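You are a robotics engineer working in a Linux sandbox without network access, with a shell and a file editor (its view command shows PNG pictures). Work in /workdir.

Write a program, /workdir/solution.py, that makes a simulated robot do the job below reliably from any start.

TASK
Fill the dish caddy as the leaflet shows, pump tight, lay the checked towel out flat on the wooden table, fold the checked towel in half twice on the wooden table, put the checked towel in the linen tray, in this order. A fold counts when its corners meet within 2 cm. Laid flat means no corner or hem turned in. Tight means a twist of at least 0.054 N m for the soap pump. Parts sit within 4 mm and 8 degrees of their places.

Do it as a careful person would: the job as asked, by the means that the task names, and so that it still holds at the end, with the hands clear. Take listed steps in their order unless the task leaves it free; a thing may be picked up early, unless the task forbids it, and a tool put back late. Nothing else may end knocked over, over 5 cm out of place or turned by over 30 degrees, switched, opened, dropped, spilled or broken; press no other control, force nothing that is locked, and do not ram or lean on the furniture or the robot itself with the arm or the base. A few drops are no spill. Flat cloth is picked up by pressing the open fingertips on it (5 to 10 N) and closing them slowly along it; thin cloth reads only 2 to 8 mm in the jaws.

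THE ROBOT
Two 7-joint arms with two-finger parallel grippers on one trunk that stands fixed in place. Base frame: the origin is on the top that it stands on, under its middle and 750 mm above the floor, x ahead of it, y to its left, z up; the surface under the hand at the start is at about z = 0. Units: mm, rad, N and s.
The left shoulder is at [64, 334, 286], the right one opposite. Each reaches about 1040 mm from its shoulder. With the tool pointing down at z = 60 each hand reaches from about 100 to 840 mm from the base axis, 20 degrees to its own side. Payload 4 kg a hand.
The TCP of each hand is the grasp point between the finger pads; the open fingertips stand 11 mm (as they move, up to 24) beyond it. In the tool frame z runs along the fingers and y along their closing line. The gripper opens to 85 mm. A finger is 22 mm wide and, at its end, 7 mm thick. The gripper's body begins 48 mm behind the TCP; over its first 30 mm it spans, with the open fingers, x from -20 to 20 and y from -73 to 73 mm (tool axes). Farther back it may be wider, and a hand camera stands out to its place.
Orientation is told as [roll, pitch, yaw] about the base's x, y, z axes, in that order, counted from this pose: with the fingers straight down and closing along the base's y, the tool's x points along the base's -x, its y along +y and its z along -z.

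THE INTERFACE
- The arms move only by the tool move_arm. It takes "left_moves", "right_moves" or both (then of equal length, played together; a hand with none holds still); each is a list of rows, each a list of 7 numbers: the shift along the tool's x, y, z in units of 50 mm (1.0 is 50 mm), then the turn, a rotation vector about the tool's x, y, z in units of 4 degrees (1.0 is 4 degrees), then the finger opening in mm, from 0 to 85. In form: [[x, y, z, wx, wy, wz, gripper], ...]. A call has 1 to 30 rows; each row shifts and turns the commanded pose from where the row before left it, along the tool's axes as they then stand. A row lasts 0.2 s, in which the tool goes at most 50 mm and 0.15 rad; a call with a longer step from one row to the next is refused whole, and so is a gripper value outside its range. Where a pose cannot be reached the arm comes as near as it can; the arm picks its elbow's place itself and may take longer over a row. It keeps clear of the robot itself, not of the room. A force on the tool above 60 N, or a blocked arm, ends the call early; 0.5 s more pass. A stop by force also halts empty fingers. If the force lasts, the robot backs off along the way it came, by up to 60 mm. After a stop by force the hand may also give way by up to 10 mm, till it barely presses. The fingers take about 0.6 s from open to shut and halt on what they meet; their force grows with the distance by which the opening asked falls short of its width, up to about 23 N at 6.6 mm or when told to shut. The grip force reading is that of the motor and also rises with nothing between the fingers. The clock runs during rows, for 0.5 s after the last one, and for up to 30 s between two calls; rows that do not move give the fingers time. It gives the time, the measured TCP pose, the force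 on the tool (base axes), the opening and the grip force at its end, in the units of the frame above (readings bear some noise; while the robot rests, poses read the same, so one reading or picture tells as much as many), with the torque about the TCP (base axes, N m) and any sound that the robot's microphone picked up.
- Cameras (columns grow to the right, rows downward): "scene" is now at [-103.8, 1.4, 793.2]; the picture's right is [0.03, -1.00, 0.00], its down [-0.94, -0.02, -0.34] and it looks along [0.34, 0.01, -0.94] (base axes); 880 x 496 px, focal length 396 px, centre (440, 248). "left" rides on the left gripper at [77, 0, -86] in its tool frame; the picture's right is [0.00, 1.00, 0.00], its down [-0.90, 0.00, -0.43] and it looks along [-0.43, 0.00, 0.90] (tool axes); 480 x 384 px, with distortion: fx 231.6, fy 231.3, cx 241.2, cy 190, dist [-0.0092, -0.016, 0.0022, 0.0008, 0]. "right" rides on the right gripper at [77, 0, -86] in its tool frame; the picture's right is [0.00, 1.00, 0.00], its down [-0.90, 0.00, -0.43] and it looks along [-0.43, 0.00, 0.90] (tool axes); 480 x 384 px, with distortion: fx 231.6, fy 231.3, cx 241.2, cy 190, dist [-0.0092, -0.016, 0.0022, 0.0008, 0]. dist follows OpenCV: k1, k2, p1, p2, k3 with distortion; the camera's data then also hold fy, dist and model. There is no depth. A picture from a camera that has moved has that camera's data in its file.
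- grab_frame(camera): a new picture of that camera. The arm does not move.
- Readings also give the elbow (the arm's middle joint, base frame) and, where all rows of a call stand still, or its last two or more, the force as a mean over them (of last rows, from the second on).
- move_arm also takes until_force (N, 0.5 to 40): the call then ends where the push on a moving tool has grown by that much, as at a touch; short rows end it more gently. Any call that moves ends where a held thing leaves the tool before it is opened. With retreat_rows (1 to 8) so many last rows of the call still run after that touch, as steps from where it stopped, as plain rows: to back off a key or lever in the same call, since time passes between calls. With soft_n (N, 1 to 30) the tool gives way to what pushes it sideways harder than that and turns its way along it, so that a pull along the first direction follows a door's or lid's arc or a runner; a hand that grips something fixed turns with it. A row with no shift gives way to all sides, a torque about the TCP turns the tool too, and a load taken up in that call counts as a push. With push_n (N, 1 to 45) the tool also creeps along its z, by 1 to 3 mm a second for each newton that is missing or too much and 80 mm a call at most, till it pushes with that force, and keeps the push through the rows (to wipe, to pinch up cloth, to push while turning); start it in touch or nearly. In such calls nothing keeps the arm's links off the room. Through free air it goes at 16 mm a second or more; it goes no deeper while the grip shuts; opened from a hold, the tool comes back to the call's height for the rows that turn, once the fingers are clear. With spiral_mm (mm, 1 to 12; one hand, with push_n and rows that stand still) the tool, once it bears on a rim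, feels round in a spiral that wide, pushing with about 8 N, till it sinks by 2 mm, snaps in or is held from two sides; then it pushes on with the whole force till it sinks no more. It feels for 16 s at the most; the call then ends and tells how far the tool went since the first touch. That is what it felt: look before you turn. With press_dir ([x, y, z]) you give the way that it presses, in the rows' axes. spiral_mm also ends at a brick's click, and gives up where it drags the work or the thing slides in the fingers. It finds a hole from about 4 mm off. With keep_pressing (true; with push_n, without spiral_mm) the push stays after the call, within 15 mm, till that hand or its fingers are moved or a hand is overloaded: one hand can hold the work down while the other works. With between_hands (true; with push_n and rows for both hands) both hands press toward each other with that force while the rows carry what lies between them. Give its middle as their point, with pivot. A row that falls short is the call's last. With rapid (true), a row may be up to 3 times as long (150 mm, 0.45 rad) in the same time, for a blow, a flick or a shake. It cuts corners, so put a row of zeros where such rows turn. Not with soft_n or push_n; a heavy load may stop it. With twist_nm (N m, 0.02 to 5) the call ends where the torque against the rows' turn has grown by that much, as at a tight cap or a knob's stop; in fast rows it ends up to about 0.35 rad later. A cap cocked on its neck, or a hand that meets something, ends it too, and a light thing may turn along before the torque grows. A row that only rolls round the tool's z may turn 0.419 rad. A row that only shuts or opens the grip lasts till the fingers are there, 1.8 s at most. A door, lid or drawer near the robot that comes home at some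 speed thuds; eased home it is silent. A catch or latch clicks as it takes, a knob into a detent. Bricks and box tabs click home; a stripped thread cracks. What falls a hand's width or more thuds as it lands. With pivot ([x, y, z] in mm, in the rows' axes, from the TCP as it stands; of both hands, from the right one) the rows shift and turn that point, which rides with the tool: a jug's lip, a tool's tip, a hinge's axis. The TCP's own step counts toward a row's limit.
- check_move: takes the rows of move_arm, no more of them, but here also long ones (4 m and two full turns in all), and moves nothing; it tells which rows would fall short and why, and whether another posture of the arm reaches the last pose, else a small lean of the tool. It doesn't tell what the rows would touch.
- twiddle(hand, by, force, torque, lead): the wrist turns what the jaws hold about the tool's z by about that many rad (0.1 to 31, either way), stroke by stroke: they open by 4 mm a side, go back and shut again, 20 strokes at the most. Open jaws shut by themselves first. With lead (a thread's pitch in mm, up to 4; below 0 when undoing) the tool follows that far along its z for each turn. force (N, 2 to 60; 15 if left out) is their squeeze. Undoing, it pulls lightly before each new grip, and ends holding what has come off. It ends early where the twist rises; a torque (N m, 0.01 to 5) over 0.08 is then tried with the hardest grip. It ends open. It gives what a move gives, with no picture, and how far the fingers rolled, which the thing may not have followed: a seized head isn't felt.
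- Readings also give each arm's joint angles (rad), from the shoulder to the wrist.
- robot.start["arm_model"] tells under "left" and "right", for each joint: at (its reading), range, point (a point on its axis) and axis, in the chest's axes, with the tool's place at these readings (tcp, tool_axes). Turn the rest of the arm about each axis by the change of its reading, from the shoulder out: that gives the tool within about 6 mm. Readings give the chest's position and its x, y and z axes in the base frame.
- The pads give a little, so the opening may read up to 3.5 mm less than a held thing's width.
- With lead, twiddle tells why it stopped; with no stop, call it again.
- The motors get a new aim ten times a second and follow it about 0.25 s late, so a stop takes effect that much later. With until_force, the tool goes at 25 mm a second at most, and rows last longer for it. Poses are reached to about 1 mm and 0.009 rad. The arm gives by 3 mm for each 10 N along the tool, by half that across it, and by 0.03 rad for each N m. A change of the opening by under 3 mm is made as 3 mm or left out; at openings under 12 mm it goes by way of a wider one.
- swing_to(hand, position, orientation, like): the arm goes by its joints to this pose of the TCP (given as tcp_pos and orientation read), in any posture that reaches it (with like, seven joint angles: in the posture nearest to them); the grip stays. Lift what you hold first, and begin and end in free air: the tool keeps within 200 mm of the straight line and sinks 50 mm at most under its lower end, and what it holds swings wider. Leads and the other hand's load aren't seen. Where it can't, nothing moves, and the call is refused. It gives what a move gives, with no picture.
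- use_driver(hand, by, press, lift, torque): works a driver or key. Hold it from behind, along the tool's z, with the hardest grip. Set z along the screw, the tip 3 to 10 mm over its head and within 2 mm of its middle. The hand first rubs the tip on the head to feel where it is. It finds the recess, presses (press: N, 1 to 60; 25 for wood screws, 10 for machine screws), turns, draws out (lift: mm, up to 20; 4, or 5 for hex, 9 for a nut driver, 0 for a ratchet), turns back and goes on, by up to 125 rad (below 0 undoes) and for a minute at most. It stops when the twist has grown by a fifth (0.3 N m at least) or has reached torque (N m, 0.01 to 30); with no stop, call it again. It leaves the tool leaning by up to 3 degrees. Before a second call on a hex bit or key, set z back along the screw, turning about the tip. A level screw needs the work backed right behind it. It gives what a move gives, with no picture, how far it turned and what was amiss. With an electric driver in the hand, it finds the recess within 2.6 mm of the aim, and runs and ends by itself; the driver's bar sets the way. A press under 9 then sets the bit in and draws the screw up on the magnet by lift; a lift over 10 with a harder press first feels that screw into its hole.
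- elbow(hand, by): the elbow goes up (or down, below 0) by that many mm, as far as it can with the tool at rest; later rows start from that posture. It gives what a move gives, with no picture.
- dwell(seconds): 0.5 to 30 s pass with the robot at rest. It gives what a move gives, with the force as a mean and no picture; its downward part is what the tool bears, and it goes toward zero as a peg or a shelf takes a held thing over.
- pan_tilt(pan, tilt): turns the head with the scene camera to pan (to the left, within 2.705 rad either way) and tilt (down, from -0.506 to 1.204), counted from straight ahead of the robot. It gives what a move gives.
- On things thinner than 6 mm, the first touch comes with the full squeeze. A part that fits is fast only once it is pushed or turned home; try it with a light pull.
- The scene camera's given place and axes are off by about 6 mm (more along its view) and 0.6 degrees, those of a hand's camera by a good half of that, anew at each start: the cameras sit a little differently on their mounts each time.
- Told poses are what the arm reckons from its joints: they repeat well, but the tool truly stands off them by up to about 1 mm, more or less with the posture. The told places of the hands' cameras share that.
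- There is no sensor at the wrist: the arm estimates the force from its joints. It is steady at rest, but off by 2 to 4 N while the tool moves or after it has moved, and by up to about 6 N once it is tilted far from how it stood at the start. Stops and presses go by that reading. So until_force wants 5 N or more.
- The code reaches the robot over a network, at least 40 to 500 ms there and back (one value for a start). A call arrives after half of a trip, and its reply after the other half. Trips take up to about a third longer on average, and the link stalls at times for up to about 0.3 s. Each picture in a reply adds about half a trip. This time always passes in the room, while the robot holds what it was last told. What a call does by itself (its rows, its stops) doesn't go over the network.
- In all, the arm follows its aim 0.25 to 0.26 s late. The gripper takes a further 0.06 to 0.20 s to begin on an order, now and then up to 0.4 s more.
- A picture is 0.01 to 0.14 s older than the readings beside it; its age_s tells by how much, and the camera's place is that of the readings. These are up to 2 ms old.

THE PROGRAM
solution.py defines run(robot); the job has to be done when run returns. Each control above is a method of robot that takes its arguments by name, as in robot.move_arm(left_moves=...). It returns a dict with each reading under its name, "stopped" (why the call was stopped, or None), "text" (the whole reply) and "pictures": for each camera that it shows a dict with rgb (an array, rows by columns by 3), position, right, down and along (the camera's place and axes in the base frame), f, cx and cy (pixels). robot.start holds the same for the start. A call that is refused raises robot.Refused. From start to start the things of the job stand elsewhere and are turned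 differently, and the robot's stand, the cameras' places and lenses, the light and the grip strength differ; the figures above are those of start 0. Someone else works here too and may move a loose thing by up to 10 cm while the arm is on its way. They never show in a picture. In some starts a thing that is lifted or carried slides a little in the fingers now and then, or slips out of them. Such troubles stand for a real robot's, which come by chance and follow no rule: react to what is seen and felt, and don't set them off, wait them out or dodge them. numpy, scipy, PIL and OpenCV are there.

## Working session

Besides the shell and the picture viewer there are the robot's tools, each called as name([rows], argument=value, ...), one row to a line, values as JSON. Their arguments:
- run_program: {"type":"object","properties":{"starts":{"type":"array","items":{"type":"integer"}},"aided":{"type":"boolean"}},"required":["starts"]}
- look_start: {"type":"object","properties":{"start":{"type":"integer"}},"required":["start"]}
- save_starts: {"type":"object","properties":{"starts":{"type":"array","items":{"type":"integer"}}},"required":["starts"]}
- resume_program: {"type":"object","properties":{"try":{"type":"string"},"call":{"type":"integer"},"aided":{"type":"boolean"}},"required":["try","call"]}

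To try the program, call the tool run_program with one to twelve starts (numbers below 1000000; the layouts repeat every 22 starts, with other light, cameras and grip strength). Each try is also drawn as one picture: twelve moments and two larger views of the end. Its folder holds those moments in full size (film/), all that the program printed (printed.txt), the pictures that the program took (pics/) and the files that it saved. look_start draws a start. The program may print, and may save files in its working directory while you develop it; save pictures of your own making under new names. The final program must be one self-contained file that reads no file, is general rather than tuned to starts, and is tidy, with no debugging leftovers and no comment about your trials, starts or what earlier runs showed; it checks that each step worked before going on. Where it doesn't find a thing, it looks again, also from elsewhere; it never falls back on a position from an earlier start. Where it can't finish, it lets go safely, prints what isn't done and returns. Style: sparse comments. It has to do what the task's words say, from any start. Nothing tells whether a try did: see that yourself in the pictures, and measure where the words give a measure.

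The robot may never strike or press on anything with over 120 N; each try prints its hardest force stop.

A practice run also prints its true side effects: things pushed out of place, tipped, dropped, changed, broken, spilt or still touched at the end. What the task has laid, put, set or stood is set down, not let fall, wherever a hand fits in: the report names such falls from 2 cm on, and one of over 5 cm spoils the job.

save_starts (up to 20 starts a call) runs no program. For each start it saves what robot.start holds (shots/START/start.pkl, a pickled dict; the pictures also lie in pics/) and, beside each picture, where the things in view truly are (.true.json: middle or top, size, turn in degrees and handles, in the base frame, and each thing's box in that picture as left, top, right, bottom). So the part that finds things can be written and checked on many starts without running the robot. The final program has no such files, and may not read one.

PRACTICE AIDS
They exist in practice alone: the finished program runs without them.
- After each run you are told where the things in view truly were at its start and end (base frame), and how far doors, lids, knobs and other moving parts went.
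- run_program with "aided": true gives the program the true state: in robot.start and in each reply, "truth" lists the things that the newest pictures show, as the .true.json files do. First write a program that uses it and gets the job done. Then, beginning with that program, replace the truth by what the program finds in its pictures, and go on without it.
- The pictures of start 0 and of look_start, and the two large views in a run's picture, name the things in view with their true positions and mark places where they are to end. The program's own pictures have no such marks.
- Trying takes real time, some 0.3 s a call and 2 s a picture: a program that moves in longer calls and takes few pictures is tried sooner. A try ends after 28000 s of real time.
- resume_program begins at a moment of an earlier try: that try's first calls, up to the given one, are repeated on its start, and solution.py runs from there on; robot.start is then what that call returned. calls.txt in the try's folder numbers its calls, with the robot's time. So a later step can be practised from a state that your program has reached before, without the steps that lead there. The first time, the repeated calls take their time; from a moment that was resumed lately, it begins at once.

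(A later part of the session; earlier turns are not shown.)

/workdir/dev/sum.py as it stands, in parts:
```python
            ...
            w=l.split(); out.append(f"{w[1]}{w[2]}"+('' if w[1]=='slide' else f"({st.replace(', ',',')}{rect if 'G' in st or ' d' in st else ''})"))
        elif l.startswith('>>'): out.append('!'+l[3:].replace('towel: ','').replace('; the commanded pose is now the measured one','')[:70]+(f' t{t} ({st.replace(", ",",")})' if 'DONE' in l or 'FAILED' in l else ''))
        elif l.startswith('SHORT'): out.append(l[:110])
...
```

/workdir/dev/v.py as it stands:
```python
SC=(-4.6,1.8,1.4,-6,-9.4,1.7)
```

run_program(starts=[1,2,4,6,7,9,10,12], aided=true)

```text
start 1: the program ran to its end; ended at 1201 s after 561 calls; force stops 0; side effects: towel tray was pushed out of place; picture: runs/099_start1/film.png
truly, at the start (base frame, mm): drip cup middle [511.0, -626.0, 23.0], turned 0.0 degrees; palm brush middle [338.0, -488.0, 41.0], turned -78.0 degrees; dish sponge middle [444.0, -470.0, 34.0], turned -78.0 degrees; soap flask middle [536.0, -430.0, 53.0], turned 66.0 degrees; soap pump middle [405.0, -580.0, 20.0], turned 25.0 degrees; checked towel middle [367.0, -182.0, 20.0], its own corners [[379.0, -284.0, 1.0], [458.0, -228.0, 6.0], [250.0, -95.0, 1.0], [249.0, -77.0, 16.0]], 22% lying open; wooden table top [165.0, -230.0, 0.0], turned -90.0 degrees; towel tray top [357.0, 117.0, 4.0], turned 93.0 degrees; caddy leaflet middle [-2.0, -645.0, 133.0], turned 97.0 degrees; dish caddy middle [260.0, -560.0, 22.0], turned 90.0 degrees; linen tray middle [357.0, 117.0, 14.0], turned 93.0 degrees; caddy board middle [365.0, -560.0, 35.0], turned 90.0 degrees
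truly, at the end (base frame, mm): drip cup middle [511.0, -626.0, 23.0], turned 0.0 degrees; palm brush middle [338.0, -488.0, 41.0], turned -78.0 degrees; dish sponge middle [444.0, -470.0, 34.0], turned -78.0 degrees; soap flask middle [536.0, -430.0, 53.0], turned 66.0 degrees; soap pump middle [405.0, -580.0, 20.0], turned 25.0 degrees; checked towel middle [409.0, -1.0, 10.0], its own corners [[430.0, 6.0, 42.0], [321.0, 117.0, 7.0], [398.0, -203.0, 20.0], [503.0, -224.0, 16.0]], 40% lying open; wooden table top [165.0, -230.0, 0.0], turned -90.0 degrees; towel tray top [385.0, 370.0, 4.0], turned 90.0 degrees; linen tray middle [385.0, 370.0, 14.0], turned 90.0 degrees

start 2: the program ran to its end; ended at 573 s after 261 calls; force stops 0; side effects: none; picture: runs/099_start2/film.png
truly, at the start (base frame, mm): drip cup middle [481.0, -675.0, 22.0], turned 130.0 degrees; palm brush middle [542.0, -522.0, 38.0], turned -52.0 degrees; dish sponge middle [404.0, -658.0, 34.0], turned 11.0 degrees; soap flask middle [412.0, -566.0, 57.0], turned -147.0 degrees; soap pump middle [464.0, -457.0, 20.0], turned 8.0 degrees; checked towel middle [348.0, -212.0, 19.0], its own corners [[358.0, -307.0, 1.0], [424.0, -245.0, 3.0], [250.0, -109.0, 1.0], [285.0, -129.0, 4.0]], 21% lying open; wooden table top [165.0, -230.0, 0.0], turned -90.0 degrees; towel tray top [385.0, 113.0, 4.0], turned 93.0 degrees; caddy board middle [365.0, -560.0, 35.0], turned 90.0 degrees; linen tray middle [385.0, 113.0, 14.0], turned 93.0 degrees; dish caddy middle [260.0, -560.0, 22.0], turned 90.0 degrees
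truly, at the end (base frame, mm): drip cup middle [481.0, -675.0, 22.0], turned 130.0 degrees; palm brush middle [542.0, -522.0, 38.0], turned -52.0 degrees; dish sponge middle [404.0, -658.0, 34.0], turned 11.0 degrees; soap flask middle [412.0, -566.0, 57.0], turned -147.0 degrees; soap pump middle [464.0, -457.0, 20.0], turned 8.0 degrees; checked towel middle [389.0, 108.0, 8.0], its own corners [[512.0, 40.0, 10.0], [511.0, 33.0, 11.0], [512.0, 39.0, 12.0], [515.0, 40.0, 5.0]], 26% lying open; wooden table top [165.0, -230.0, 0.0], turned -90.0 degrees; towel tray top [385.0, 115.0, 4.0], turned 92.0 degrees; caddy board middle [365.0, -560.0, 35.0], turned 90.0 degrees; dish caddy middle [260.0, -560.0, 22.0], turned 90.0 degrees; linen tray middle [385.0, 115.0, 14.0], turned 92.0 degrees

start 4: the program ran to its end; ended at 1022 s after 471 calls; force stops 0; side effects: none; picture: runs/099_start4/film.png
truly, at the start (base frame, mm): drip cup middle [473.0, -667.0, 23.0], turned -98.0 degrees; palm brush middle [511.0, -437.0, 38.0], turned -94.0 degrees; dish sponge middle [387.0, -635.0, 34.0], turned 90.0 degrees; soap flask middle [444.0, -581.0, 57.0], turned 99.0 degrees; soap pump middle [446.0, -488.0, 20.0], turned -50.0 degrees; checked towel middle [265.0, -244.0, 20.0], its own corners [[305.0, -334.0, 1.0], [362.0, -233.0, 1.0], [162.0, -178.0, 1.0], [111.0, -226.0, 2.0]], 25% lying open; wooden table top [165.0, -230.0, 0.0], turned -90.0 degrees; towel tray top [298.0, 77.0, 4.0], turned 98.0 degrees; caddy board middle [365.0, -560.0, 35.0], turned 90.0 degrees; dish caddy middle [260.0, -560.0, 22.0], turned 90.0 degrees; linen tray middle [298.0, 77.0, 14.0], turned 98.0 degrees; caddy leaflet middle [26.0, -676.0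, 133.0], turned 97.0 degrees
truly, at the end (base frame, mm): drip cup middle [473.0, -667.0, 23.0], turned -98.0 degrees; palm brush middle [511.0, -437.0, 38.0], turned -94.0 degrees; dish sponge middle [387.0, -635.0, 34.0], turned 90.0 degrees; soap flask middle [444.0, -581.0, 57.0], turned 99.0 degrees; soap pump middle [446.0, -488.0, 20.0], turned -50.0 degrees; checked towel middle [299.0, 70.0, 8.0], its own corners [[426.0, 0.0, 11.0], [422.0, -3.0, 12.0], [425.0, 14.0, 12.0], [426.0, -1.0, 5.0]], 26% lying open; wooden table top [165.0, -230.0, 0.0], turned -90.0 degrees; towel tray top [297.0, 77.0, 4.0], turned 98.0 degrees; caddy board middle [365.0, -560.0, 35.0], turned 90.0 degrees; dish caddy middle [260.0, -560.0, 22.0], turned 90.0 degrees; caddy leaflet middle [26.0, -676.0, 133.0], turned 97.0 degrees; linen tray middle [297.0, 77.0, 14.0], turned 98.0 degrees

start 6: the program ran to its end; ended at 1160 s after 534 calls; force stops 1, the hardest at 70 N; side effects: towel tray was pushed out of place; picture: runs/099_start6/film.png
truly, at the start (base frame, mm): drip cup middle [504.0, -612.0, 23.0], turned -116.0 degrees; palm brush middle [463.0, -517.0, 41.0], turned 70.0 degrees; dish sponge middle [396.0, -588.0, 34.0], turned -89.0 degrees; soap flask middle [469.0, -384.0, 23.0], turned 9.0 degrees; soap pump middle [347.0, -419.0, 12.0], turned 98.0 degrees; checked towel middle [294.0, -237.0, 21.0], its own corners [[316.0, -332.0, 1.0], [388.0, -273.0, 14.0], [191.0, -128.0, 1.0], [191.0, -162.0, 1.0]], 23% lying open; wooden table top [165.0, -230.0, 0.0], turned -90.0 degrees; towel tray top [353.0, 126.0, 4.0], turned 87.0 degrees; caddy board middle [365.0, -560.0, 35.0], turned 90.0 degrees; dish caddy middle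 [260.0, -560.0, 22.0], turned 90.0 degrees; linen tray middle [353.0, 126.0, 14.0], turned 87.0 degrees
truly, at the end (base frame, mm): drip cup middle [504.0, -612.0, 23.0], turned -116.0 degrees; palm brush middle [463.0, -517.0, 41.0], turned 71.0 degrees; dish sponge middle [396.0, -588.0, 34.0], turned -89.0 degrees; soap flask middle [419.0, -401.0, 23.0], turned 62.0 degrees; soap pump middle [336.0, -433.0, 12.0], turned 110.0 degrees; checked towel middle [388.0, -96.0, 8.0], its own corners [[446.0, -351.0, 3.0], [510.0, -156.0, 1.0], [378.0, 188.0, 20.0], [314.0, -66.0, 1.0]], 37% lying open; wooden table top [165.0, -230.0, 0.0], turned -90.0 degrees; towel tray top [382.0, 371.0, 4.0], turned 91.0 degrees; linen tray middle [382.0, 371.0, 14.0], turned 91.0 degrees

start 7: the program ran to its end; ended at 636 s after 321 calls; force stops 0; side effects: towel tray was pushed out of place; picture: runs/099_start7/film.png
truly, at the start (base frame, mm): drip cup middle [481.0, -604.0, 23.0], turned 128.0 degrees; palm brush middle [471.0, -479.0, 41.0], turned 126.0 degrees; dish sponge middle [387.0, -635.0, 34.0], turned 90.0 degrees; soap flask middle [395.0, -549.0, 57.0], turned 123.0 degrees; soap pump middle [361.0, -460.0, 28.0], turned 107.0 degrees; checked towel middle [275.0, -228.0, 19.0], its own corners [[319.0, -322.0, 1.0], [369.0, -229.0, 22.0], [141.0, -181.0, 1.0], [156.0, -148.0, 20.0]], 22% lying open; wooden table top [165.0, -230.0, 0.0], turned -90.0 degrees; towel tray top [317.0, 117.0, 4.0], turned 115.0 degrees; caddy board middle [365.0, -560.0, 35.0], turned 90.0 degrees; dish caddy middle [260.0, -560.0, 22.0], turned 90.0 degrees; linen tray middle [317.0, 117.0, 14.0], turned 115.0 degrees
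truly, at the end (base frame, mm): palm brush middle [471.0, -479.0, 41.0], turned 126.0 degrees; dish sponge middle [387.0, -635.0, 34.0], turned 90.0 degrees; soap pump middle [361.0, -460.0, 28.0], turned 107.0 degrees; checked towel middle [508.0, -5.0, 4.0], its own corners [[421.0, -122.0, 4.0], [436.0, -121.0, 8.0], [421.0, -119.0, 5.0], [426.0, -125.0, 5.0]], 27% lying open; wooden table top [165.0, -230.0, 0.0], turned -90.0 degrees; towel tray top [370.0, 257.0, 4.0], turned 90.0 degrees; linen tray middle [370.0, 257.0, 14.0], turned 90.0 degrees

start 9: the program ran to its end; ended at 972 s after 421 calls; force stops 0; side effects: none; picture: runs/099_start9/film.png
truly, at the start (base frame, mm): drip cup middle [457.0, -679.0, 21.0], turned -73.0 degrees; palm brush middle [504.0, -451.0, 41.0], turned 153.0 degrees; dish sponge middle [375.0, -708.0, 14.0], turned 100.0 degrees; soap flask middle [503.0, -529.0, 57.0], turned 130.0 degrees; soap pump middle [424.0, -543.0, 20.0], turned 141.0 degrees; checked towel middle [378.0, -246.0, 20.0], its own corners [[416.0, -331.0, 1.0], [472.0, -251.0, 10.0], [243.0, -187.0, 1.0], [254.0, -187.0, 5.0]], 22% lying open; wooden table top [165.0, -230.0, 0.0], turned -90.0 degrees; towel tray top [318.0, 59.0, 4.0], turned 84.0 degrees; caddy board middle [365.0, -560.0, 35.0], turned 90.0 degrees; dish caddy middle [260.0, -560.0, 22.0], turned 90.0 degrees; linen tray middle [318.0, 59.0, 14.0], turned 84.0 degrees
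truly, at the end (base frame, mm): drip cup middle [457.0, -679.0, 21.0], turned -73.0 degrees; palm brush middle [504.0, -451.0, 41.0], turned 153.0 degrees; dish sponge middle [375.0, -708.0, 14.0], turned 100.0 degrees; soap flask middle [503.0, -529.0, 57.0], turned 130.0 degrees; soap pump middle [424.0, -543.0, 20.0], turned 141.0 degrees; checked towel middle [320.0, 60.0, 8.0], its own corners [[434.0, -31.0, 8.0], [435.0, -13.0, 10.0], [428.0, -28.0, 15.0], [433.0, -27.0, 9.0]], 26% lying open; wooden table top [165.0, -230.0, 0.0], turned -90.0 degrees; towel tray top [319.0, 59.0, 4.0], turned 84.0 degrees; caddy board middle [365.0, -560.0, 35.0], turned 90.0 degrees; dish caddy middle [260.0, -560.0, 22.0], turned 90.0 degrees; caddy leaflet middle [57.0, -681.0, 133.0], turned 84.0 degrees

start 10: the program ran to its end; ended at 1302 s after 570 calls; force stops 0; side effects: towel tray was pushed out of place; picture: runs/099_start10/film.png
truly, at the start (base frame, mm): drip cup middle [482.0, -679.0, 21.0], turned 165.0 degrees; palm brush middle [531.0, -434.0, 37.0], turned 171.0 degrees; dish sponge middle [389.0, -654.0, 34.0], turned -82.0 degrees; soap flask middle [487.0, -596.0, 57.0], turned -122.0 degrees; soap pump middle [335.0, -531.0, 20.0], turned -4.0 degrees; checked towel middle [293.0, -211.0, 18.0], its own corners [[314.0, -314.0, 1.0], [388.0, -256.0, 33.0], [197.0, -99.0, 1.0], [227.0, -174.0, 12.0]], 27% lying open; wooden table top [165.0, -230.0, 0.0], turned -90.0 degrees; towel tray top [342.0, 55.0, 4.0], turned 92.0 degrees; caddy leaflet middle [40.0, -670.0, 133.0], turned 102.0 degrees; dish caddy middle [260.0, -560.0, 22.0], turned 90.0 degrees; linen tray middle [342.0, 55.0, 14.0], turned 92.0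 degrees; caddy board middle [365.0, -560.0, 35.0], turned 90.0 degrees
truly, at the end (base frame, mm): drip cup middle [482.0, -679.0, 21.0], turned 165.0 degrees; palm brush middle [531.0, -434.0, 37.0], turned 171.0 degrees; dish sponge middle [389.0, -654.0, 34.0], turned -82.0 degrees; soap flask middle [487.0, -596.0, 57.0], turned -122.0 degrees; soap pump middle [335.0, -531.0, 20.0], turned -4.0 degrees; checked towel middle [449.0, 176.0, 23.0], its own corners [[459.0, 215.0, 1.0], [416.0, 291.0, 5.0], [446.0, 182.0, 1.0], [464.0, 170.0, 1.0]], 20% lying open; wooden table top [165.0, -230.0, 0.0], turned -90.0 degrees; towel tray top [386.0, 378.0, 4.0], turned 93.0 degrees; linen tray middle [386.0, 378.0, 14.0], turned 93.0 degrees; caddy board middle [365.0, -560.0, 35.0], turned 90.0 degrees; dish caddy middle [260.0, -560.0, 22.0], turned 90.0 degrees; caddy leaflet middle [40.0, -670.0, 133.0], turned 102.0 degrees

start 12: the program ran to its end; ended at 1045 s after 498 calls; force stops 0; side effects: towel tray was pushed out of place; picture: runs/099_start12/film.png
truly, at the start (base frame, mm): drip cup middle [506.0, -645.0, 23.0], turned 42.0 degrees; palm brush middle [385.0, -629.0, 41.0], turned 60.0 degrees; dish sponge middle [513.0, -440.0, 33.0], turned -174.0 degrees; soap flask middle [390.0, -560.0, 57.0], turned 90.0 degrees; soap pump middle [445.0, -507.0, 20.0], turned 173.0 degrees; checked towel middle [353.0, -195.0, 17.0], its own corners [[434.0, -274.0, 1.0], [441.0, -175.0, 4.0], [202.0, -182.0, 2.0], [306.0, -155.0, 26.0]], 23% lying open; wooden table top [165.0, -230.0, 0.0], turned -90.0 degrees; towel tray top [353.0, 107.0, 4.0], turned 108.0 degrees; caddy board middle [365.0, -560.0, 35.0], turned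 90.0 degrees; dish caddy middle [260.0, -560.0, 22.0], turned 90.0 degrees; linen tray middle [353.0, 107.0, 14.0], turned 108.0 degrees
truly, at the end (base frame, mm): drip cup middle [506.0, -645.0, 23.0], turned 42.0 degrees; palm brush middle [385.0, -629.0, 41.0], turned 60.0 degrees; dish sponge middle [513.0, -440.0, 32.0], turned -173.0 degrees; soap flask middle [390.0, -560.0, 57.0], turned 90.0 degrees; soap pump middle [445.0, -507.0, 20.0], turned 173.0 degrees; checked towel middle [418.0, -76.0, 19.0], its own corners [[410.0, -356.0, 19.0], [422.0, -179.0, 27.0], [342.0, 190.0, 1.0], [307.0, -56.0, 8.0]], 35% lying open; wooden table top [165.0, -230.0, 0.0], turned -90.0 degrees; towel tray top [463.0, -24.0, 4.0], turned 145.0 degrees; linen tray middle [463.0, -24.0, 14.0], turned 145.0 degrees
```

```bash
cd /workdir; python3 dev/sum.py 099
```

```text
== 099_start1
slide#31 draw_out#41(a.23 c0) spread#57(a.29 c1) spread#77(a.56 c1) !the pinch missed the cloth lay_out#91(a.64 c2) fold_once#108(a1.00 c4 d-6,-5,-9,-3 z9 R-7,-4,-5,6,7) push_out#126(a.51 c4 G9,13 [[197,-86,1],[532,-90,1],[539,-84,1],[207,-86,9]] R6,-1,8,-3,4) fold_again#140(a.51 c4 G9,13 [[250,-110,1],[585,-118,-1],[593,-113,0],[260,-111,9]] R8,-3,8,-3,4) draw_out#160(a.27 c3 G21 x[-8,10,-6,4] y[-3,1,6,-3] z[1,12,11,5] LOOSE R-2,15,-1,9,3) draw_out#176(a.21 c2) draw_out#192(a.20 c0 G35 x[-6,-8,14,-2] y[-19,16,9,-6] z[1,1,2,1]) draw_out#209(a.30 c1) draw_out#225(a.24 c0) spread#241(a.27 c0) spread#259(a.41 c2) spread#279(a.46 c2) lay_out#301(a.80 c2) fold_once#320(a1.00 c4 d-6,0,-11,-8 z2 R-12,2,-4,3,5) spread#338(a.52 c4 G8,9 [[541,-84,3],[208,-86,3],[200,-86,1],[533,-89,3]] R16,-2,7,-2,4) spread#363(a.68 c2) !stopped in row 3 (right hand): the held thing left the tool spread#385(a.37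 c0) spread#406(a.60 c3) !stopped in row 1 (right hand): the held thing left the tool lay_out#430(a.84 c3) smooth#451(a.99 c4 d-5,-2,-17,-5 z8 R-5,2,-16,3,6) fold_once#462(a1.01 c4 d0,4,-5,-3 z3 R-5,2,-1,5,4) push_out#482(a.51 c4 G11,15 [[194,-88,4],[530,-91,1],[540,-87,3],[209,-88,4]] R5,-1,10,0,3) fold_again#494(a.51 c4 G10,15 [[247,-113,5],[583,-121,1],[592,-117,2],[262,-113,4]] R8,-3,10,-1,3) draw_out#513(a.27 c3 G30 x[-14,16,-2,0] y[-2,0,4,-3] z[3,8,7,2] LOOSE R-2,18,3,10,3) draw_out#529(a.22 c1) draw_out#545(a.23 c1 G46 x[-26,1,20,4] y[0,15,-5,-10] z[1,7,1,1]) !FAILED the towel could not be put away t1165 (a.23 c1 G46 x[-26,1,20,4] y[0,15,-5,-10] z[1,7,1,1])
== 099_start10
draw_out#31(a.28 c0) slide#47 draw_out#57(a.12 c0) spread#73(a.30 c2) !stopped in row 18 (left hand): the held thing left the tool spread#92(a.36 c0) spread#110(a.47 c2) spread#130(a.58 c2) !stopped in row 3 (left hand): the held thing left the tool spread#149(a.43 c1) spread#169(a.55 c3) !the pinch missed the cloth spread#183(a.56 c3) spread#205(a.67 c1) lay_out#227(a.81 c3) !stopped in row 18 (left hand): the held thing left the tool spread#247(a.33 c1) !stopped in row 3 (left hand): the held thing left the tool spread#259(a.32 c0) !stopped in row 3 (right hand): the held thing left the tool spread#271(a.32 c0) spread#294(a.59 c2) skim#320(a.96 c3 d-15,-5,-29,-28 z17 R-39,6,-14,3,5) smooth#332(a.94 c3 d-19,-4,-43,-34 z16 R-37,6,-24,-12,9) skim#345(a.95 c3 d-19,0,-33,-28 z16 R-41,5,-14,-7,6) SHORT #350 l goal[202.4 140.   31.9] at[209.4 141.3  91.9] dR1.26 q[ 3.1 -0.6  1.8  2.5  1.1  0.7 -1.7] r goal !the left hand fell short of its goal lay_out#356(a.95 c3 d-19,0,-33,-28 z16 R-41,5,-14,-7,6) !stopped in row 3 (right hand): the held thing left the tool SHORT #371 l goal[ 380.  -254.9   45. ] at[428.6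  42.3 367.9] dR2.41 q[ 3.1 -0.7  1.7  1.2  0.6  1.8  0.3] ['l skim#375(a.94 c2 d-23,-1,-45,-27 z16 R-38,4,-24,-6,7) smooth#391(a.95 c3 d-18,-1,-33,-27 z16 R-40,3,-17,-3,5) skim#401(a.97 c3 d-12,4,-33,-7 z6 R-21,4,-20,-3,7) lay_out#413(a.96 c3 d-21,4,-30,-13 z6 R-28,7,-17,-8,6) !stopped in row 3 (left hand): the held thing left the tool spread#432(a.40 c1) spread#456(a.85 c2) spread#479(a.78 c2) spread#506(a.81 c3) !a hand fell short of its goal spread#527(a.84 c3) !a hand fell short of its goal draw_out#548(a.23 c0) !the pinch missed the cloth !FAILED the towel could not be put away t1271 (a.23 c0)
== 099_start12
slide#31 draw_out#41(a.24 c0) spread#58(a.33 c1) spread#76(a.46 c2) !the pinch missed the cloth spread#90(a.47 c3) !stopped in row 3 (left hand): the held thing left the tool spread#102(a.47 c2) draw_out#120(a.28 c1) spread#136(a.34 c0) draw_out#154(a.54 c2) spread#171(a.31 c0) !the pinch missed the cloth spread#185(a.30 c1) !the pinch missed the cloth spread#199(a.30 c0) spread#220(a.47 c2) spread#240(a.44 c2) !stopped in row 3 (left hand): the held thing left the tool spread#251(a.44 c2) lay_out#273(a.72 c2) lay_out#290(a.94 c4 d-55,-6,-17,-3 z17 R0,-33,-8,-6,8) smooth#307(a.98 c4 d-40,-1,-18,-9 z8 R0,-5,-10,-3,17) smooth#317(a.99 c4 d-30,3,-5,-5 z9 R1,-12,-5,4,10) smooth#328(a1.00 c4 d-27,2,-8,2 z10 R-2,2,-4,2,14) lay_out#338(a1.00 c4 d-28,3,-5,-1 z9 R1,-7,-3,4,12) !stopped in row 1 (left hand): the held thing left the tool spread#362(a.49 c0) !the pinch missed the cloth spread#376(a.49 c0) lay_out#398(a.85 c2) lay_out#415(a.91 c4) lay_out#432(a.86 c4) lay_out#449(a.94 c3 d-66,-49,-48,-7 z6 R-11,-31,-1,-4,10) skim#466(a.96 c3 d-40,-38,-47,-8 z8 R-10,-16,-1,-1,15) !stopped in row 4 (left hand): the held thing left the tool draw_out#481(a.50 c4) !FAILED the towel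 could not be put away t1013 (a.50 c4)
== 099_start2
slide#29 draw_out#39(a.22 c0) spread#56(a.35 c0) spread#76(a.53 c2) !stopped in row 3 (right hand): the held thing left the tool spread#87(a.53 c2) spread#105(a.46 c2) lay_out#127(a.86 c4) smooth#144(a.99 c4 d-19,-18,-9,-6 z9 R3,-1,-17,-2,9) fold_once#156(a1.03 c4 d-1,0,-8,-2 z9 R3,5,1,6,5) push_out#174(a.52 c4 G4,12 [[212,-88,11],[540,-87,1],[542,-83,1],[206,-90,1]] R9,0,7,2,3) fold_again#186(a.51 c4 G7,12 [[261,-112,11],[589,-122,0],[589,-117,-5],[255,-113,1]] R9,-1,3,1,2) push_out#205(a.27 c4 G11 x[6,-5,-2,1] y[-2,0,4,-3] z[6,7,8,1] R1,10,4,6,3) slide#218 stow#228(a.27 c4 G12 x[6,-6,-1,1] y[-2,0,4,-3] z[7,8,8,1] R-2,13,3,7,3) slide#250 !DONE t573 (a.31 c3 G10 x[0,-2,0,2] y[2,-5,1,2] z[10,11,12,5])
== 099_start4
slide#31 draw_out#41(a.25 c1) spread#57(a.33 c0) spread#79(a.50 c1) spread#99(a.47 c1) spread#119(a.43 c1) spread#139(a.46 c1) spread#160(a.46 c1) draw_out#181(a.42 c1) spread#197(a.39 c2) spread#220(a.47 c2) lay_out#246(a.91 c3) !the pinch missed the cloth skim#262(a.89 c2) lay_out#277(a.89 c4) skim#294(a1.01 c3 d-10,-3,-16,-2 z10 R-4,2,-3,5,5) lay_out#305(a.75 c3) skim#322(a1.01 c4 d-5,-3,-20,-3 z12 R-4,3,-4,1,5) lay_out#334(a.93 c3) fold_once#351(a1.01 c4 d-3,-1,-12,-5 z12 R-5,4,-7,2,4) push_out#369(a.51 c4 G5,11 [[203,-86,11],[533,-89,6],[535,-86,2],[199,-87,1]] R8,-3,6,1,3) push_out#382(a.51 c4 G5,11 [[258,-116,11],[588,-123,4],[590,-120,1],[253,-117,1]] R9,-3,1,0,4) fold_again#394(a.51 c4 G5,11 [[260,-113,11],[588,-123,3],[591,-120,1],[255,-114,1]] R6,-4,-2,0,4) push_out#413(a.26 c4 G10 x[2,-4,4,-2] y[-1,0,2,-2] z[7,8,9,1] R-4,8,1,3,2) slide#428 stow#438(a.26 c4 G10 x[2,-4,4,-2] y[-1,0,2,-1] z[6,7,9,1] R-5,9,2,7,2) slide#460 !DONE t1022 (a.31 c1 G17 x[1,-3,0,1] y[-2,-6,12,-4] z[11,12,12,5])
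== 099_start6
slide#29 draw_out#39(a.23 c0) spread#56(a.40 c0) spread#76(a.62 c2) spread#96(a.42 c1) spread#114(a.42 c1) spread#132(a.51 c2) lay_out#156(a.82 c2) skim#173(a.99 c3 d-9,-1,-22,-6 z7 R-4,-2,-12,2,7) fold_once#186(a.99 c4 d-9,3,-17,-6 z7 R-4,-1,-12,2,9) push_out#204(a.51 c3 G4,17 [[544,-85,3],[208,-90,8],[210,-88,5],[543,-68,1]] R11,0,8,-7,7) draw_out#216(a.52 c4 G4,18 [[589,-118,2],[253,-109,8],[255,-107,5],[589,-100,0]] R5,-3,16,-3,6) draw_out#232(a.32 c1) draw_out#248(a.29 c0) spread#264(a.38 c0) spread#282(a.54 c2) spread#305(a.43 c2) !stopped in row 3 (right hand): the held thing left the tool spread#321(a.42 c1) spread#342(a.53 c2) smooth#365(a.96 c3 d-39,4,-13,-2 z6 R-33,-18,-8,14,19) SHORT #372 l goal[219.9 174.5  97. ] at[219.2 174.8  96.8] dR0.00 q[ 1.4  0.3  0.6  2.5 -0.2  0.5 -2.1] r goal !the right hand fell short of its goal SHORT #376 l goal[370.  415.5 290. ] at[370.4 416.  290.2] dR0.00 q[ 1.6 -0.2  1.6  1.9  0.3  1.3 -1.6] r goal fold_once#379(a1.01 c4 d1,5,-10,-3 z6 R-4,-2,-2,8,6) push_out#399(a.51 c4 G6,8 [[199,-90,7],[531,-87,3],[539,-86,1],[200,-88,1]] R7,-2,7,-4,2) fold_again#413(a.51 c4 G6,11 [[254,-125,7],[586,-121,1],[592,-121,-8],[255,-123,1]] R6,-4,4,-5,3) push_out#433(a.26 c4 G12 x[-4,2,4,-2] y[-1,1,-1,0] z[9,12,12,1] R-2,4,-1,7,2) slide#446 stow#456(a.26 c4 G12 x[-4,2,4,-2] y[-1,1,-1,0] z[9,12,12,1] R-3,6,-1,10,2) !the fingers missed the cloth slide#478 draw_out#488(a.23 c4 G17 x[-6,3,8,-5] y[0,0,-2,2] z[9,11,11,1]) draw_out#504(a.29 c1) draw_out#520(a.26 c0) !FAILED the towel could not be put away t1121 (a.26 c0)
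== 099_start7
slide#29 draw_out#40(a.22 c0) spread#57(a.31 c1) spread#75(a.45 c1) lay_out#97(a.84 c3) smooth#114(a1.00 c4 d-9,1,-9,-2 z20 R-8,7,-6,1,6) fold_once#124(a1.02 c4 d1,4,0,2 z3 R-1,6,-3,3,3) push_out#142(a.51 c4 G6,6 [[197,-88,6],[532,-89,1],[538,-89,3],[202,-92,6]] R9,-2,8,-1,3) fold_again#156(a.52 c4 G5,6 [[249,-113,6],[584,-125,1],[589,-125,3],[254,-117,6]] R12,-3,9,-2,3) push_out#175(a.27 c4 G15 x[-5,10,-4,0] y[0,1,2,-4] z[5,8,6,6] R-2,12,0,7,2) slide#190 stow#201(a.27 c4 G16 x[-6,10,-4,0] y[0,1,3,-3] z[5,8,6,5] R-4,17,0,11,3) SHORT #208 l goal[566.1 105.8  -1.3] at[572.  107.3  41.1] dR0.06 q[ 3.1 -1.5  1.7  1.   1.2  1.8  0.7] r goal !the left hand fell short of its goal SHORT #209 l goal[572.  107.3 111.1] at[573.6 109.   75.7] dR0.01 q[ 3.1 -1.4  1.7  1.   1.1  1.8  0.7] r goal SHORT #210 l goal[573.6 109.  150. ] at[573.6 109.8  99.9] dR0.01 q[ 3.1 -1.4  1.7  0.9  1.1  1.8  0.7] r goal !the left hand fell short of its goal SHORT #211 l goal[573.6 109.8 169.9] at[574.4 111.8 113.6] dR0.01 q[ 3.1 -1.4  1.7  0.9  1.1  1.8  0.7] r goal SHORT #212 l goal[574.4 111.8 150. ] at[575.5 112.7 125.3] dR0.00 q[ 3.1 -1.3  1.7  0.9  1.1  1.9  0.7] r goal !the left hand fell short of its goal SHORT #213 l goal[575.5 112.7 195.3] at[575.8 114.1 137.2] dR0.01 q[ 3.1 -1.3  1.7  0.9  1.   1.9  0.7] r goal stow#217(a.27 c4 G16 x[-6,10,-4,0] y[0,1,3,-3] z[5,8,6,5] R-4,17,-1,11,2) SHORT #223 l goal[566.1 105.7  -1.3] at[571.7 106.8  33. ] dR0.05 q[ 3.1 -1.5  1.7  1.   1.2  1.7  0.7] r goal !the left hand fell short of its goal SHORT #224 l goal[571.7 106.8 103. ] at[572.6 108.6  68.3] dR0.01 q[ 3.1 -1.4  1.7  1.   1.1  1.8  0.7] r goal SHORT #225 l goal[572.6 108.6 150. ] at[573.1 109.6  88.2] dR0.01 q[ 3.1 -1.4  1.7  0.9  1.1  1.8  0.7] r goal !the left hand fell short of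 its goal SHORT #226 l goal[573.1 109.6 158.2] at[572.5 112.1 123. ] dR0.01 q[ 3.1 -1.3  1.7  0.9  1.   1.8  0.7] r goal stow#231(a.27 c4 G16 x[-6,10,-4,0] y[0,1,3,-3] z[5,8,6,5] R-4,17,0,11,3) SHORT #237 l goal[566.1 105.9  -1.3] at[566.5 107.9  14.7] dR0.03 q[ 3.1 -1.5  1.7  1.   1.2  1.8  0.7] r goal !the left hand fell short of its goal SHORT #238 l goal[566.5 107.9  84.7] at[568.2 110.2  61.5] dR0.00 q[ 3.1 -1.4  1.7  0.9  1.1  1.8  0.7] r goal SHORT #239 l goal[568.2 110.2 150. ] at[570.  111.9  95.4] dR0.02 q[ 3.1 -1.4  1.7  0.9  1.1  1.8  0.7] r goal !the left hand fell short of its goal SHORT #240 l goal[570.  111.9 165.4] at[570.1 113.6 108.9] dR0.01 q[ 3.1 -1.4  1.7  0.9  1.   1.8  0.7] r goal SHORT #241 l goal[570.1 113.6 150. ] at[570.7 114.2 122.4] dR0.00 q[ 3.1 -1.3  1.7  0.9  1.   1.9  0.7] r goal !the left hand fell short of its goal SHORT #242 l goal[570.7 114.2 192.4] at[571.6 115.7 133.3] dR0.01 q[ 3.1 -1.3  1.7  0.9  1.   1.9  0.7] r goal stow#246(a.27 c4 G16 x[-6,10,-4,0] y[0,1,3,-4] z[5,8,6,5] R-4,17,-1,11,2) SHORT #252 l goal[566.1 105.7  -1.3] at[571.3 107.   33. ] dR0.05 q[ 3.1 -1.5  1.7  1.   1.2  1.7  0.7] r goal !the left hand fell short of its goal SHORT #253 l goal[571.3 107.  103. ] at[572.3 108.8  67.6] dR0.00 q[ 3.1 -1.4  1.7  1.   1.1  1.8  0.7] r goal SHORT #254 l goal[572.3 108.8 150. ] at[573.1 109.9  88.6] dR0.01 q[ 3.1 -1.4  1.7  0.9  1.1  1.8  0.7] r goal !the left hand fell short of its goal SHORT #255 l goal[573.1 109.9 158.6] at[574.1 112.1 111.8] dR0.02 q[ 3.1 -1.4  1.7  0.9  1.1  1.8  0.7] r goal SHORT #256 l goal[574.1 112.1 150. ] at[574.9 112.8 124.2] dR0.01 q[ 3.1 -1.3  1.7  0.9  1.1  1.9  0.7] ['left !the left hand fell short of its goal SHORT #257 l goal[574.9 112.8 194.2] at[575.4 114.7 135.5] dR0.01 q[ 3.1 -1.3  1.7  0.9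  1.   1.9  0.7] r goal stow#261(a.27 c4 G16 x[-6,10,-4,0] y[0,1,3,-4] z[5,8,6,5] R-4,18,0,10,3) SHORT #267 l goal[566.1 105.6  -1.3] at[568.4 106.2  24. ] dR0.04 q[ 3.1 -1.5  1.6  1.   1.2  1.8  0.7] r goal !the left hand fell short of its goal SHORT #268 l goal[568.4 106.2  94. ] at[568.8 108.1  59.2] dR0.01 q[ 3.1 -1.4  1.7  1.   1.1  1.8  0.7] r goal SHORT #269 l goal[568.8 108.1 150. ] at[568.  109.8 110.6] dR0.01 q[ 3.1 -1.4  1.6  0.9  1.1  1.9  0.6] r goal !the left hand fell short of its goal SHORT #270 l goal[568.  109.8 180.6] at[569.1 111.  122.9] dR0.01 q[ 3.1 -1.4  1.6  0.9  1.1  1.9  0.6] r goal SHORT #271 l goal[569.1 111.  150. ] at[569.8 111.9 134.3] dR0.00 q[ 3.1 -1.4  1.6  0.9  1.1  1.9  0.6] r goal !the left hand fell short of its goal SHORT #272 l goal[569.8 111.9 204.3] at[570.6 113.8 145.5] dR0.01 q[ 3.1 -1.4  1.5  0.9  1.1  1.9  0.6] r goal slide#275 push_out#287(a.27 c4 G16 x[-6,10,-4,0] y[0,1,3,-4] z[5,8,6,5] R-4,18,0,10,3) slide#301 stow#312(a.27 c4 G16 x[-5,10,-5,0] y[0,1,3,-3] z[4,8,5,5] R-4,18,0,8,3) SHORT #318 l goal[566.1 104.   -1.3] at[572.8 105.6  42.1] dR0.07 q[ 3.1 -1.5  1.7  1.   1.1  1.7  0.7] r goal !the left hand fell short of its goal SHORT #319 l goal[572.8 105.6 112.1] at[574.4 107.3  77.1] dR0.02 q[ 3.1 -1.4  1.7  1.   1.1  1.8  0.6] r goal SHORT #320 l goal[574.4 107.3 150. ] at[574.7 108.3  93.6] dR0.00 q[ 3.1 -1.4  1.7  0.9  1.1  1.8  0.7] r goal !the left hand fell short of its goal SHORT #321 l goal[574.7 108.3 163.6] at[575.3 108.9 108.4] dR0.01 q[ 3.1 -1.4  1.7  0.9  1.1  1.8  0.7] r goal !FAILED the towel could not be put away t622 (a.27 c4 G16 x[-5,10,-5,0] y[0,1,3,-3] z[4,8,5,5])
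== 099_start9
slide#30 draw_out#40(a.23 c0) spread#57(a.36 c0) spread#75(a.42 c2) spread#97(a.57 c2) !the pinch missed the cloth spread#111(a.57 c1) lay_out#134(a.83 c2) fold_once#151(a1.01 c4 d-2,0,-6,-5 z1 R-8,6,-1,2,4) push_out#169(a.51 c4 G2,4 [[542,-75,2],[207,-87,5],[206,-85,4],[539,-78,1]] R7,-2,8,-5,3) fold_again#183(a.51 c4 G3,4 [[590,-115,1],[256,-114,5],[254,-112,4],[588,-118,0]] R9,-5,9,-4,3) draw_out#203(a.25 c4 G14 x[-6,2,-1,5] y[6,-6,-2,2] z[5,5,4,7] R-2,0,-1,-6,8) draw_out#219(a.32 c2) draw_out#236(a.25 c0) spread#252(a.30 c0) spread#273(a.60 c1) lay_out#296(a.90 c4) fold_once#315(a1.01 c4 d-1,1,-8,-5 z7 R-5,6,-2,0,6) push_out#333(a.51 c4 G6,10 [[199,-89,4],[535,-85,2],[540,-82,2],[209,-88,5]] R9,0,6,-2,3) fold_again#345(a.51 c4 G6,10 [[251,-115,4],[587,-120,3],[592,-116,3],[261,-115,5]] R8,-4,6,-1,3) push_out#364(a.26 c4 G16 x[-6,9,-6,3] y[-2,0,4,-2] z[4,7,11,5] R-3,10,0,5,2) slide#380 stow#390(a.26 c4 G16 x[-6,10,-6,2] y[-2,0,5,-2] z[3,6,10,4] R-3,9,1,6,3) slide#411 !DONE t972 (a.32 c1 G18 x[2,2,-4,0] y[-6,12,-3,-2] z[8,10,15,9])
```

```bash
cd /workdir; grep -h -B2 "left the tool" runs/099_*/log.txt | grep -v "^>>\|^--\|^chk\|^moved" | cut -c1-230 | sed 's/; the commanded pose is now the measured one//' | head -70
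```

```text
pinch #371 l[534. -59.] y-161 w2.4/20.9 r[ 243. -222.] y51 w0.0/13.8
see #421 t886 a0.83 [[292, -295], [584, -293], [530, 193]] TRUE [[286, 205, 29], [528, 194, 1], [581, -294, 1], [311, -290, 10]] 0.83 35.0
see #423 t888 a0.82 [[254, -292], [537, -296]] TRUE [[246, 204, 31], [489, 191, 1], [537, -297, 1], [267, -290, 6]] 0.82 35.0
pinch #80 l[425. 141.] y-108 w12.4/17.4 r[ 398. -213.] y78 w2.3/24.8
pinch #136 l[304. 209.] y136 w0.0/20.5 r[ 512. -149.] y123 w2.3/21.5
pinch #234 l[525. 105.] y170 w1.2/24.4 r[ 497. -287.] y171 w2.3/24.9
pinch #253 l[399. 159.] y-114 w0.0/15.2 r[ 372. -279.] y76 w1.6/24.8
pinch #265 l[401. 158.] y-107 w2.3/25.1 r[ 370. -282.] y75 w0.0/18.2
pinch #362 l[464. 213.] y179 w12.0/0.1 r[ 499. -212.] y182 w22.1/0.1
pinch #419 l[454. 219.] y179 w0.0/11.4 r[ 496. -205.] y180 w2.3/24.6
pinch #96 l[321. 192.] y-79 w0.0/21.1 r[ 330. -252.] y107 w3.6/24.7
pinch #245 l[302. 175.] y-79 w12.8/0.0 r[ 321. -321.] y92 w13.3/1.3
pinch #345 l[540. 167.] y170 w1.5/2.0 r[ 503. -277.] y176 w2.7/9.8
pinch #81 l[293. 165.] y-69 w12.3/0.1 r[ 359. -273.] y82 w23.1/0.1
pinch #312 l[284.  86.] y121 w2.3/16.0 r[ 281. -233.] y79 w0.0/16.5
```

```bash
cd /workdir; grep -h "propped\|scooped\|MISS" runs/099_*/log.txt | tr '\n' ';'; echo; grep -h "^pinch" runs/099_*/log.txt | grep -o "w[0-9.]*/[0-9.]*" | sed 's/w//' | awk -F/ '{w=int($1); f=int($2/5)*5; c[w" "f]++} END{for(k in c) print k, c[k]}' | sort -n | tr '\n' ';'
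```

```text
  MISS [2.4, 0.0];scooped [3.6, 3.6];scooped [4.0, 4.0];  MISS [0.0, 2.3];  MISS [0.0];  MISS [0.0, 2.7];  MISS [10.0, 0.0];  MISS [10.9, 0.0];  MISS [2.4, 0.0];scooped [2.7, 3.3];propped [12.9, 7.2];scooped [5.7, 7.2];  MISS [2.3, 0.8];scooped [2.3, 2.7];propped [10.5, 10.1];scooped [3.1, 4.0];scooped [3.2, 4.0];propped [5.2, 13.7];propped [5.2, 14.0];scooped [5.2, 14.0];scooped [3.2, 4.1];  MISS [5.2, 0.0];scooped [3.2, 4.0];scooped [2.9, 3.2];propped [12.1, 6.5];scooped [3.6, 6.5];
0 10 2;0 15 3;0 20 2;1 0 1;1 15 1;1 20 7;1 25 2;1 30 2;1 35 1;2 0 2;2 10 4;2 15 20;2 20 65;2 25 38;2 30 5;2 35 7;2 40 2;2 5 3;3 10 3;3 15 2;3 20 14;3 25 8;3 35 1;3 40 2;4 0 1;4 20 3;4 25 1;4 5 1;5 0 1;7 0 1;7 10 1;9 15 1;10 15 1;10 20 1;12 0 3;12 15 1;13 0 1;22 0 1;23 0 1;39 0 4;40 0 13;
```

```bash
cd /workdir; ls; ls dev; wc -l dev/*.py | tail -70; cat dev/mk.sh dev/mkv.sh
```

```text
dev
log.txt
out
pics
runs
shots
solution.py
start0
base0.py
caddy.py
cat.py
cloth.py
cloth_v2.py
core.py
dbg.py
dbg2.py
e1.py
e10.py
e11.py
e12.py
e13.py
e14.py
e15.py
e16.py
e17.py
e2.py
e3.py
e4.py
e5.py
e6.py
e7.py
e8.py
e9.py
exp_fold.py
exp_move.py
exp_screw.py
exp_survey.py
hc.py
last.sh
lg.sh
log.txt
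mk.sh
mkv.sh
mock.py
mont.py
parts.py
run_caddy.py
run_e.py
run_flat.py
run_x.py
seen.py
shapes.py
sheet.py
sm.py
sum.py
t1.py
t10.py
t11.py
t12.py
t13.py
t14.py
t15.py
t16.py
t17.py
t18.py
t19.py
t2.py
t20.py
t21.py
t22.py
t23.py
t24.py
t25.py
t26.py
t27.py
t28.py
t29.py
t3.py
t4.py
t5.py
t6.py
t7.py
t8.py
t9.py
tl.sh
top.py
towel.py
towel_old.py
towel_v2.py
towel_v3.py
towel_v4.py
towel_v5.py
tr.py
two.py
util.py
v.py
zoom.py
     7 dev/e15.py
    16 dev/e16.py
    24 dev/e17.py
    24 dev/e2.py
    10 dev/e3.py
    18 dev/e4.py
    16 dev/e5.py
    17 dev/e6.py
     3 dev/e7.py
    17 dev/e8.py
    10 dev/e9.py
   271 dev/exp_fold.py
    73 dev/exp_move.py
    13 dev/exp_screw.py
    19 dev/exp_survey.py
     5 dev/hc.py
    32 dev/mock.py
    18 dev/mont.py
   186 dev/parts.py
     6 dev/run_caddy.py
     8 dev/run_e.py
     8 dev/run_flat.py
    21 dev/run_x.py
    10 dev/seen.py
   267 dev/shapes.py
    18 dev/sheet.py
    18 dev/sm.py
    21 dev/sum.py
    11 dev/t1.py
    28 dev/t10.py
     7 dev/t11.py
    36 dev/t12.py
    13 dev/t13.py
    16 dev/t14.py
    10 dev/t15.py
    13 dev/t16.py
    13 dev/t17.py
    12 dev/t18.py
     9 dev/t19.py
    18 dev/t2.py
    12 dev/t20.py
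    13 dev/t21.py
    19 dev/t22.py
    13 dev/t23.py
     8 dev/t24.py
    19 dev/t25.py
    19 dev/t26.py
    14 dev/t27.py
    29 dev/t28.py
    19 dev/t29.py
    14 dev/t3.py
    13 dev/t4.py
    17 dev/t5.py
    10 dev/t6.py
    63 dev/t7.py
     8 dev/t8.py
    21 dev/t9.py
    14 dev/top.py
   600 dev/towel.py
   265 dev/towel_old.py
   394 dev/towel_v2.py
   456 dev/towel_v3.py
   534 dev/towel_v4.py
   563 dev/towel_v5.py
    18 dev/tr.py
     5 dev/two.py
    15 dev/util.py
     1 dev/v.py
    25 dev/zoom.py
  5880 total
cd /workdir/dev; cat core.py shapes.py parts.py caddy.py "$@" > ../solution.py; python3 -m pyflakes ../solution.py 2>/dev/null | head; python3 -c "import ast;ast.parse(open('../solution.py').read())"
cd /workdir/dev; echo "$1" > v.py; shift; sh mk.sh cloth.py towel.py dbg.py dbg2.py run_x.py v.py "$@"
```

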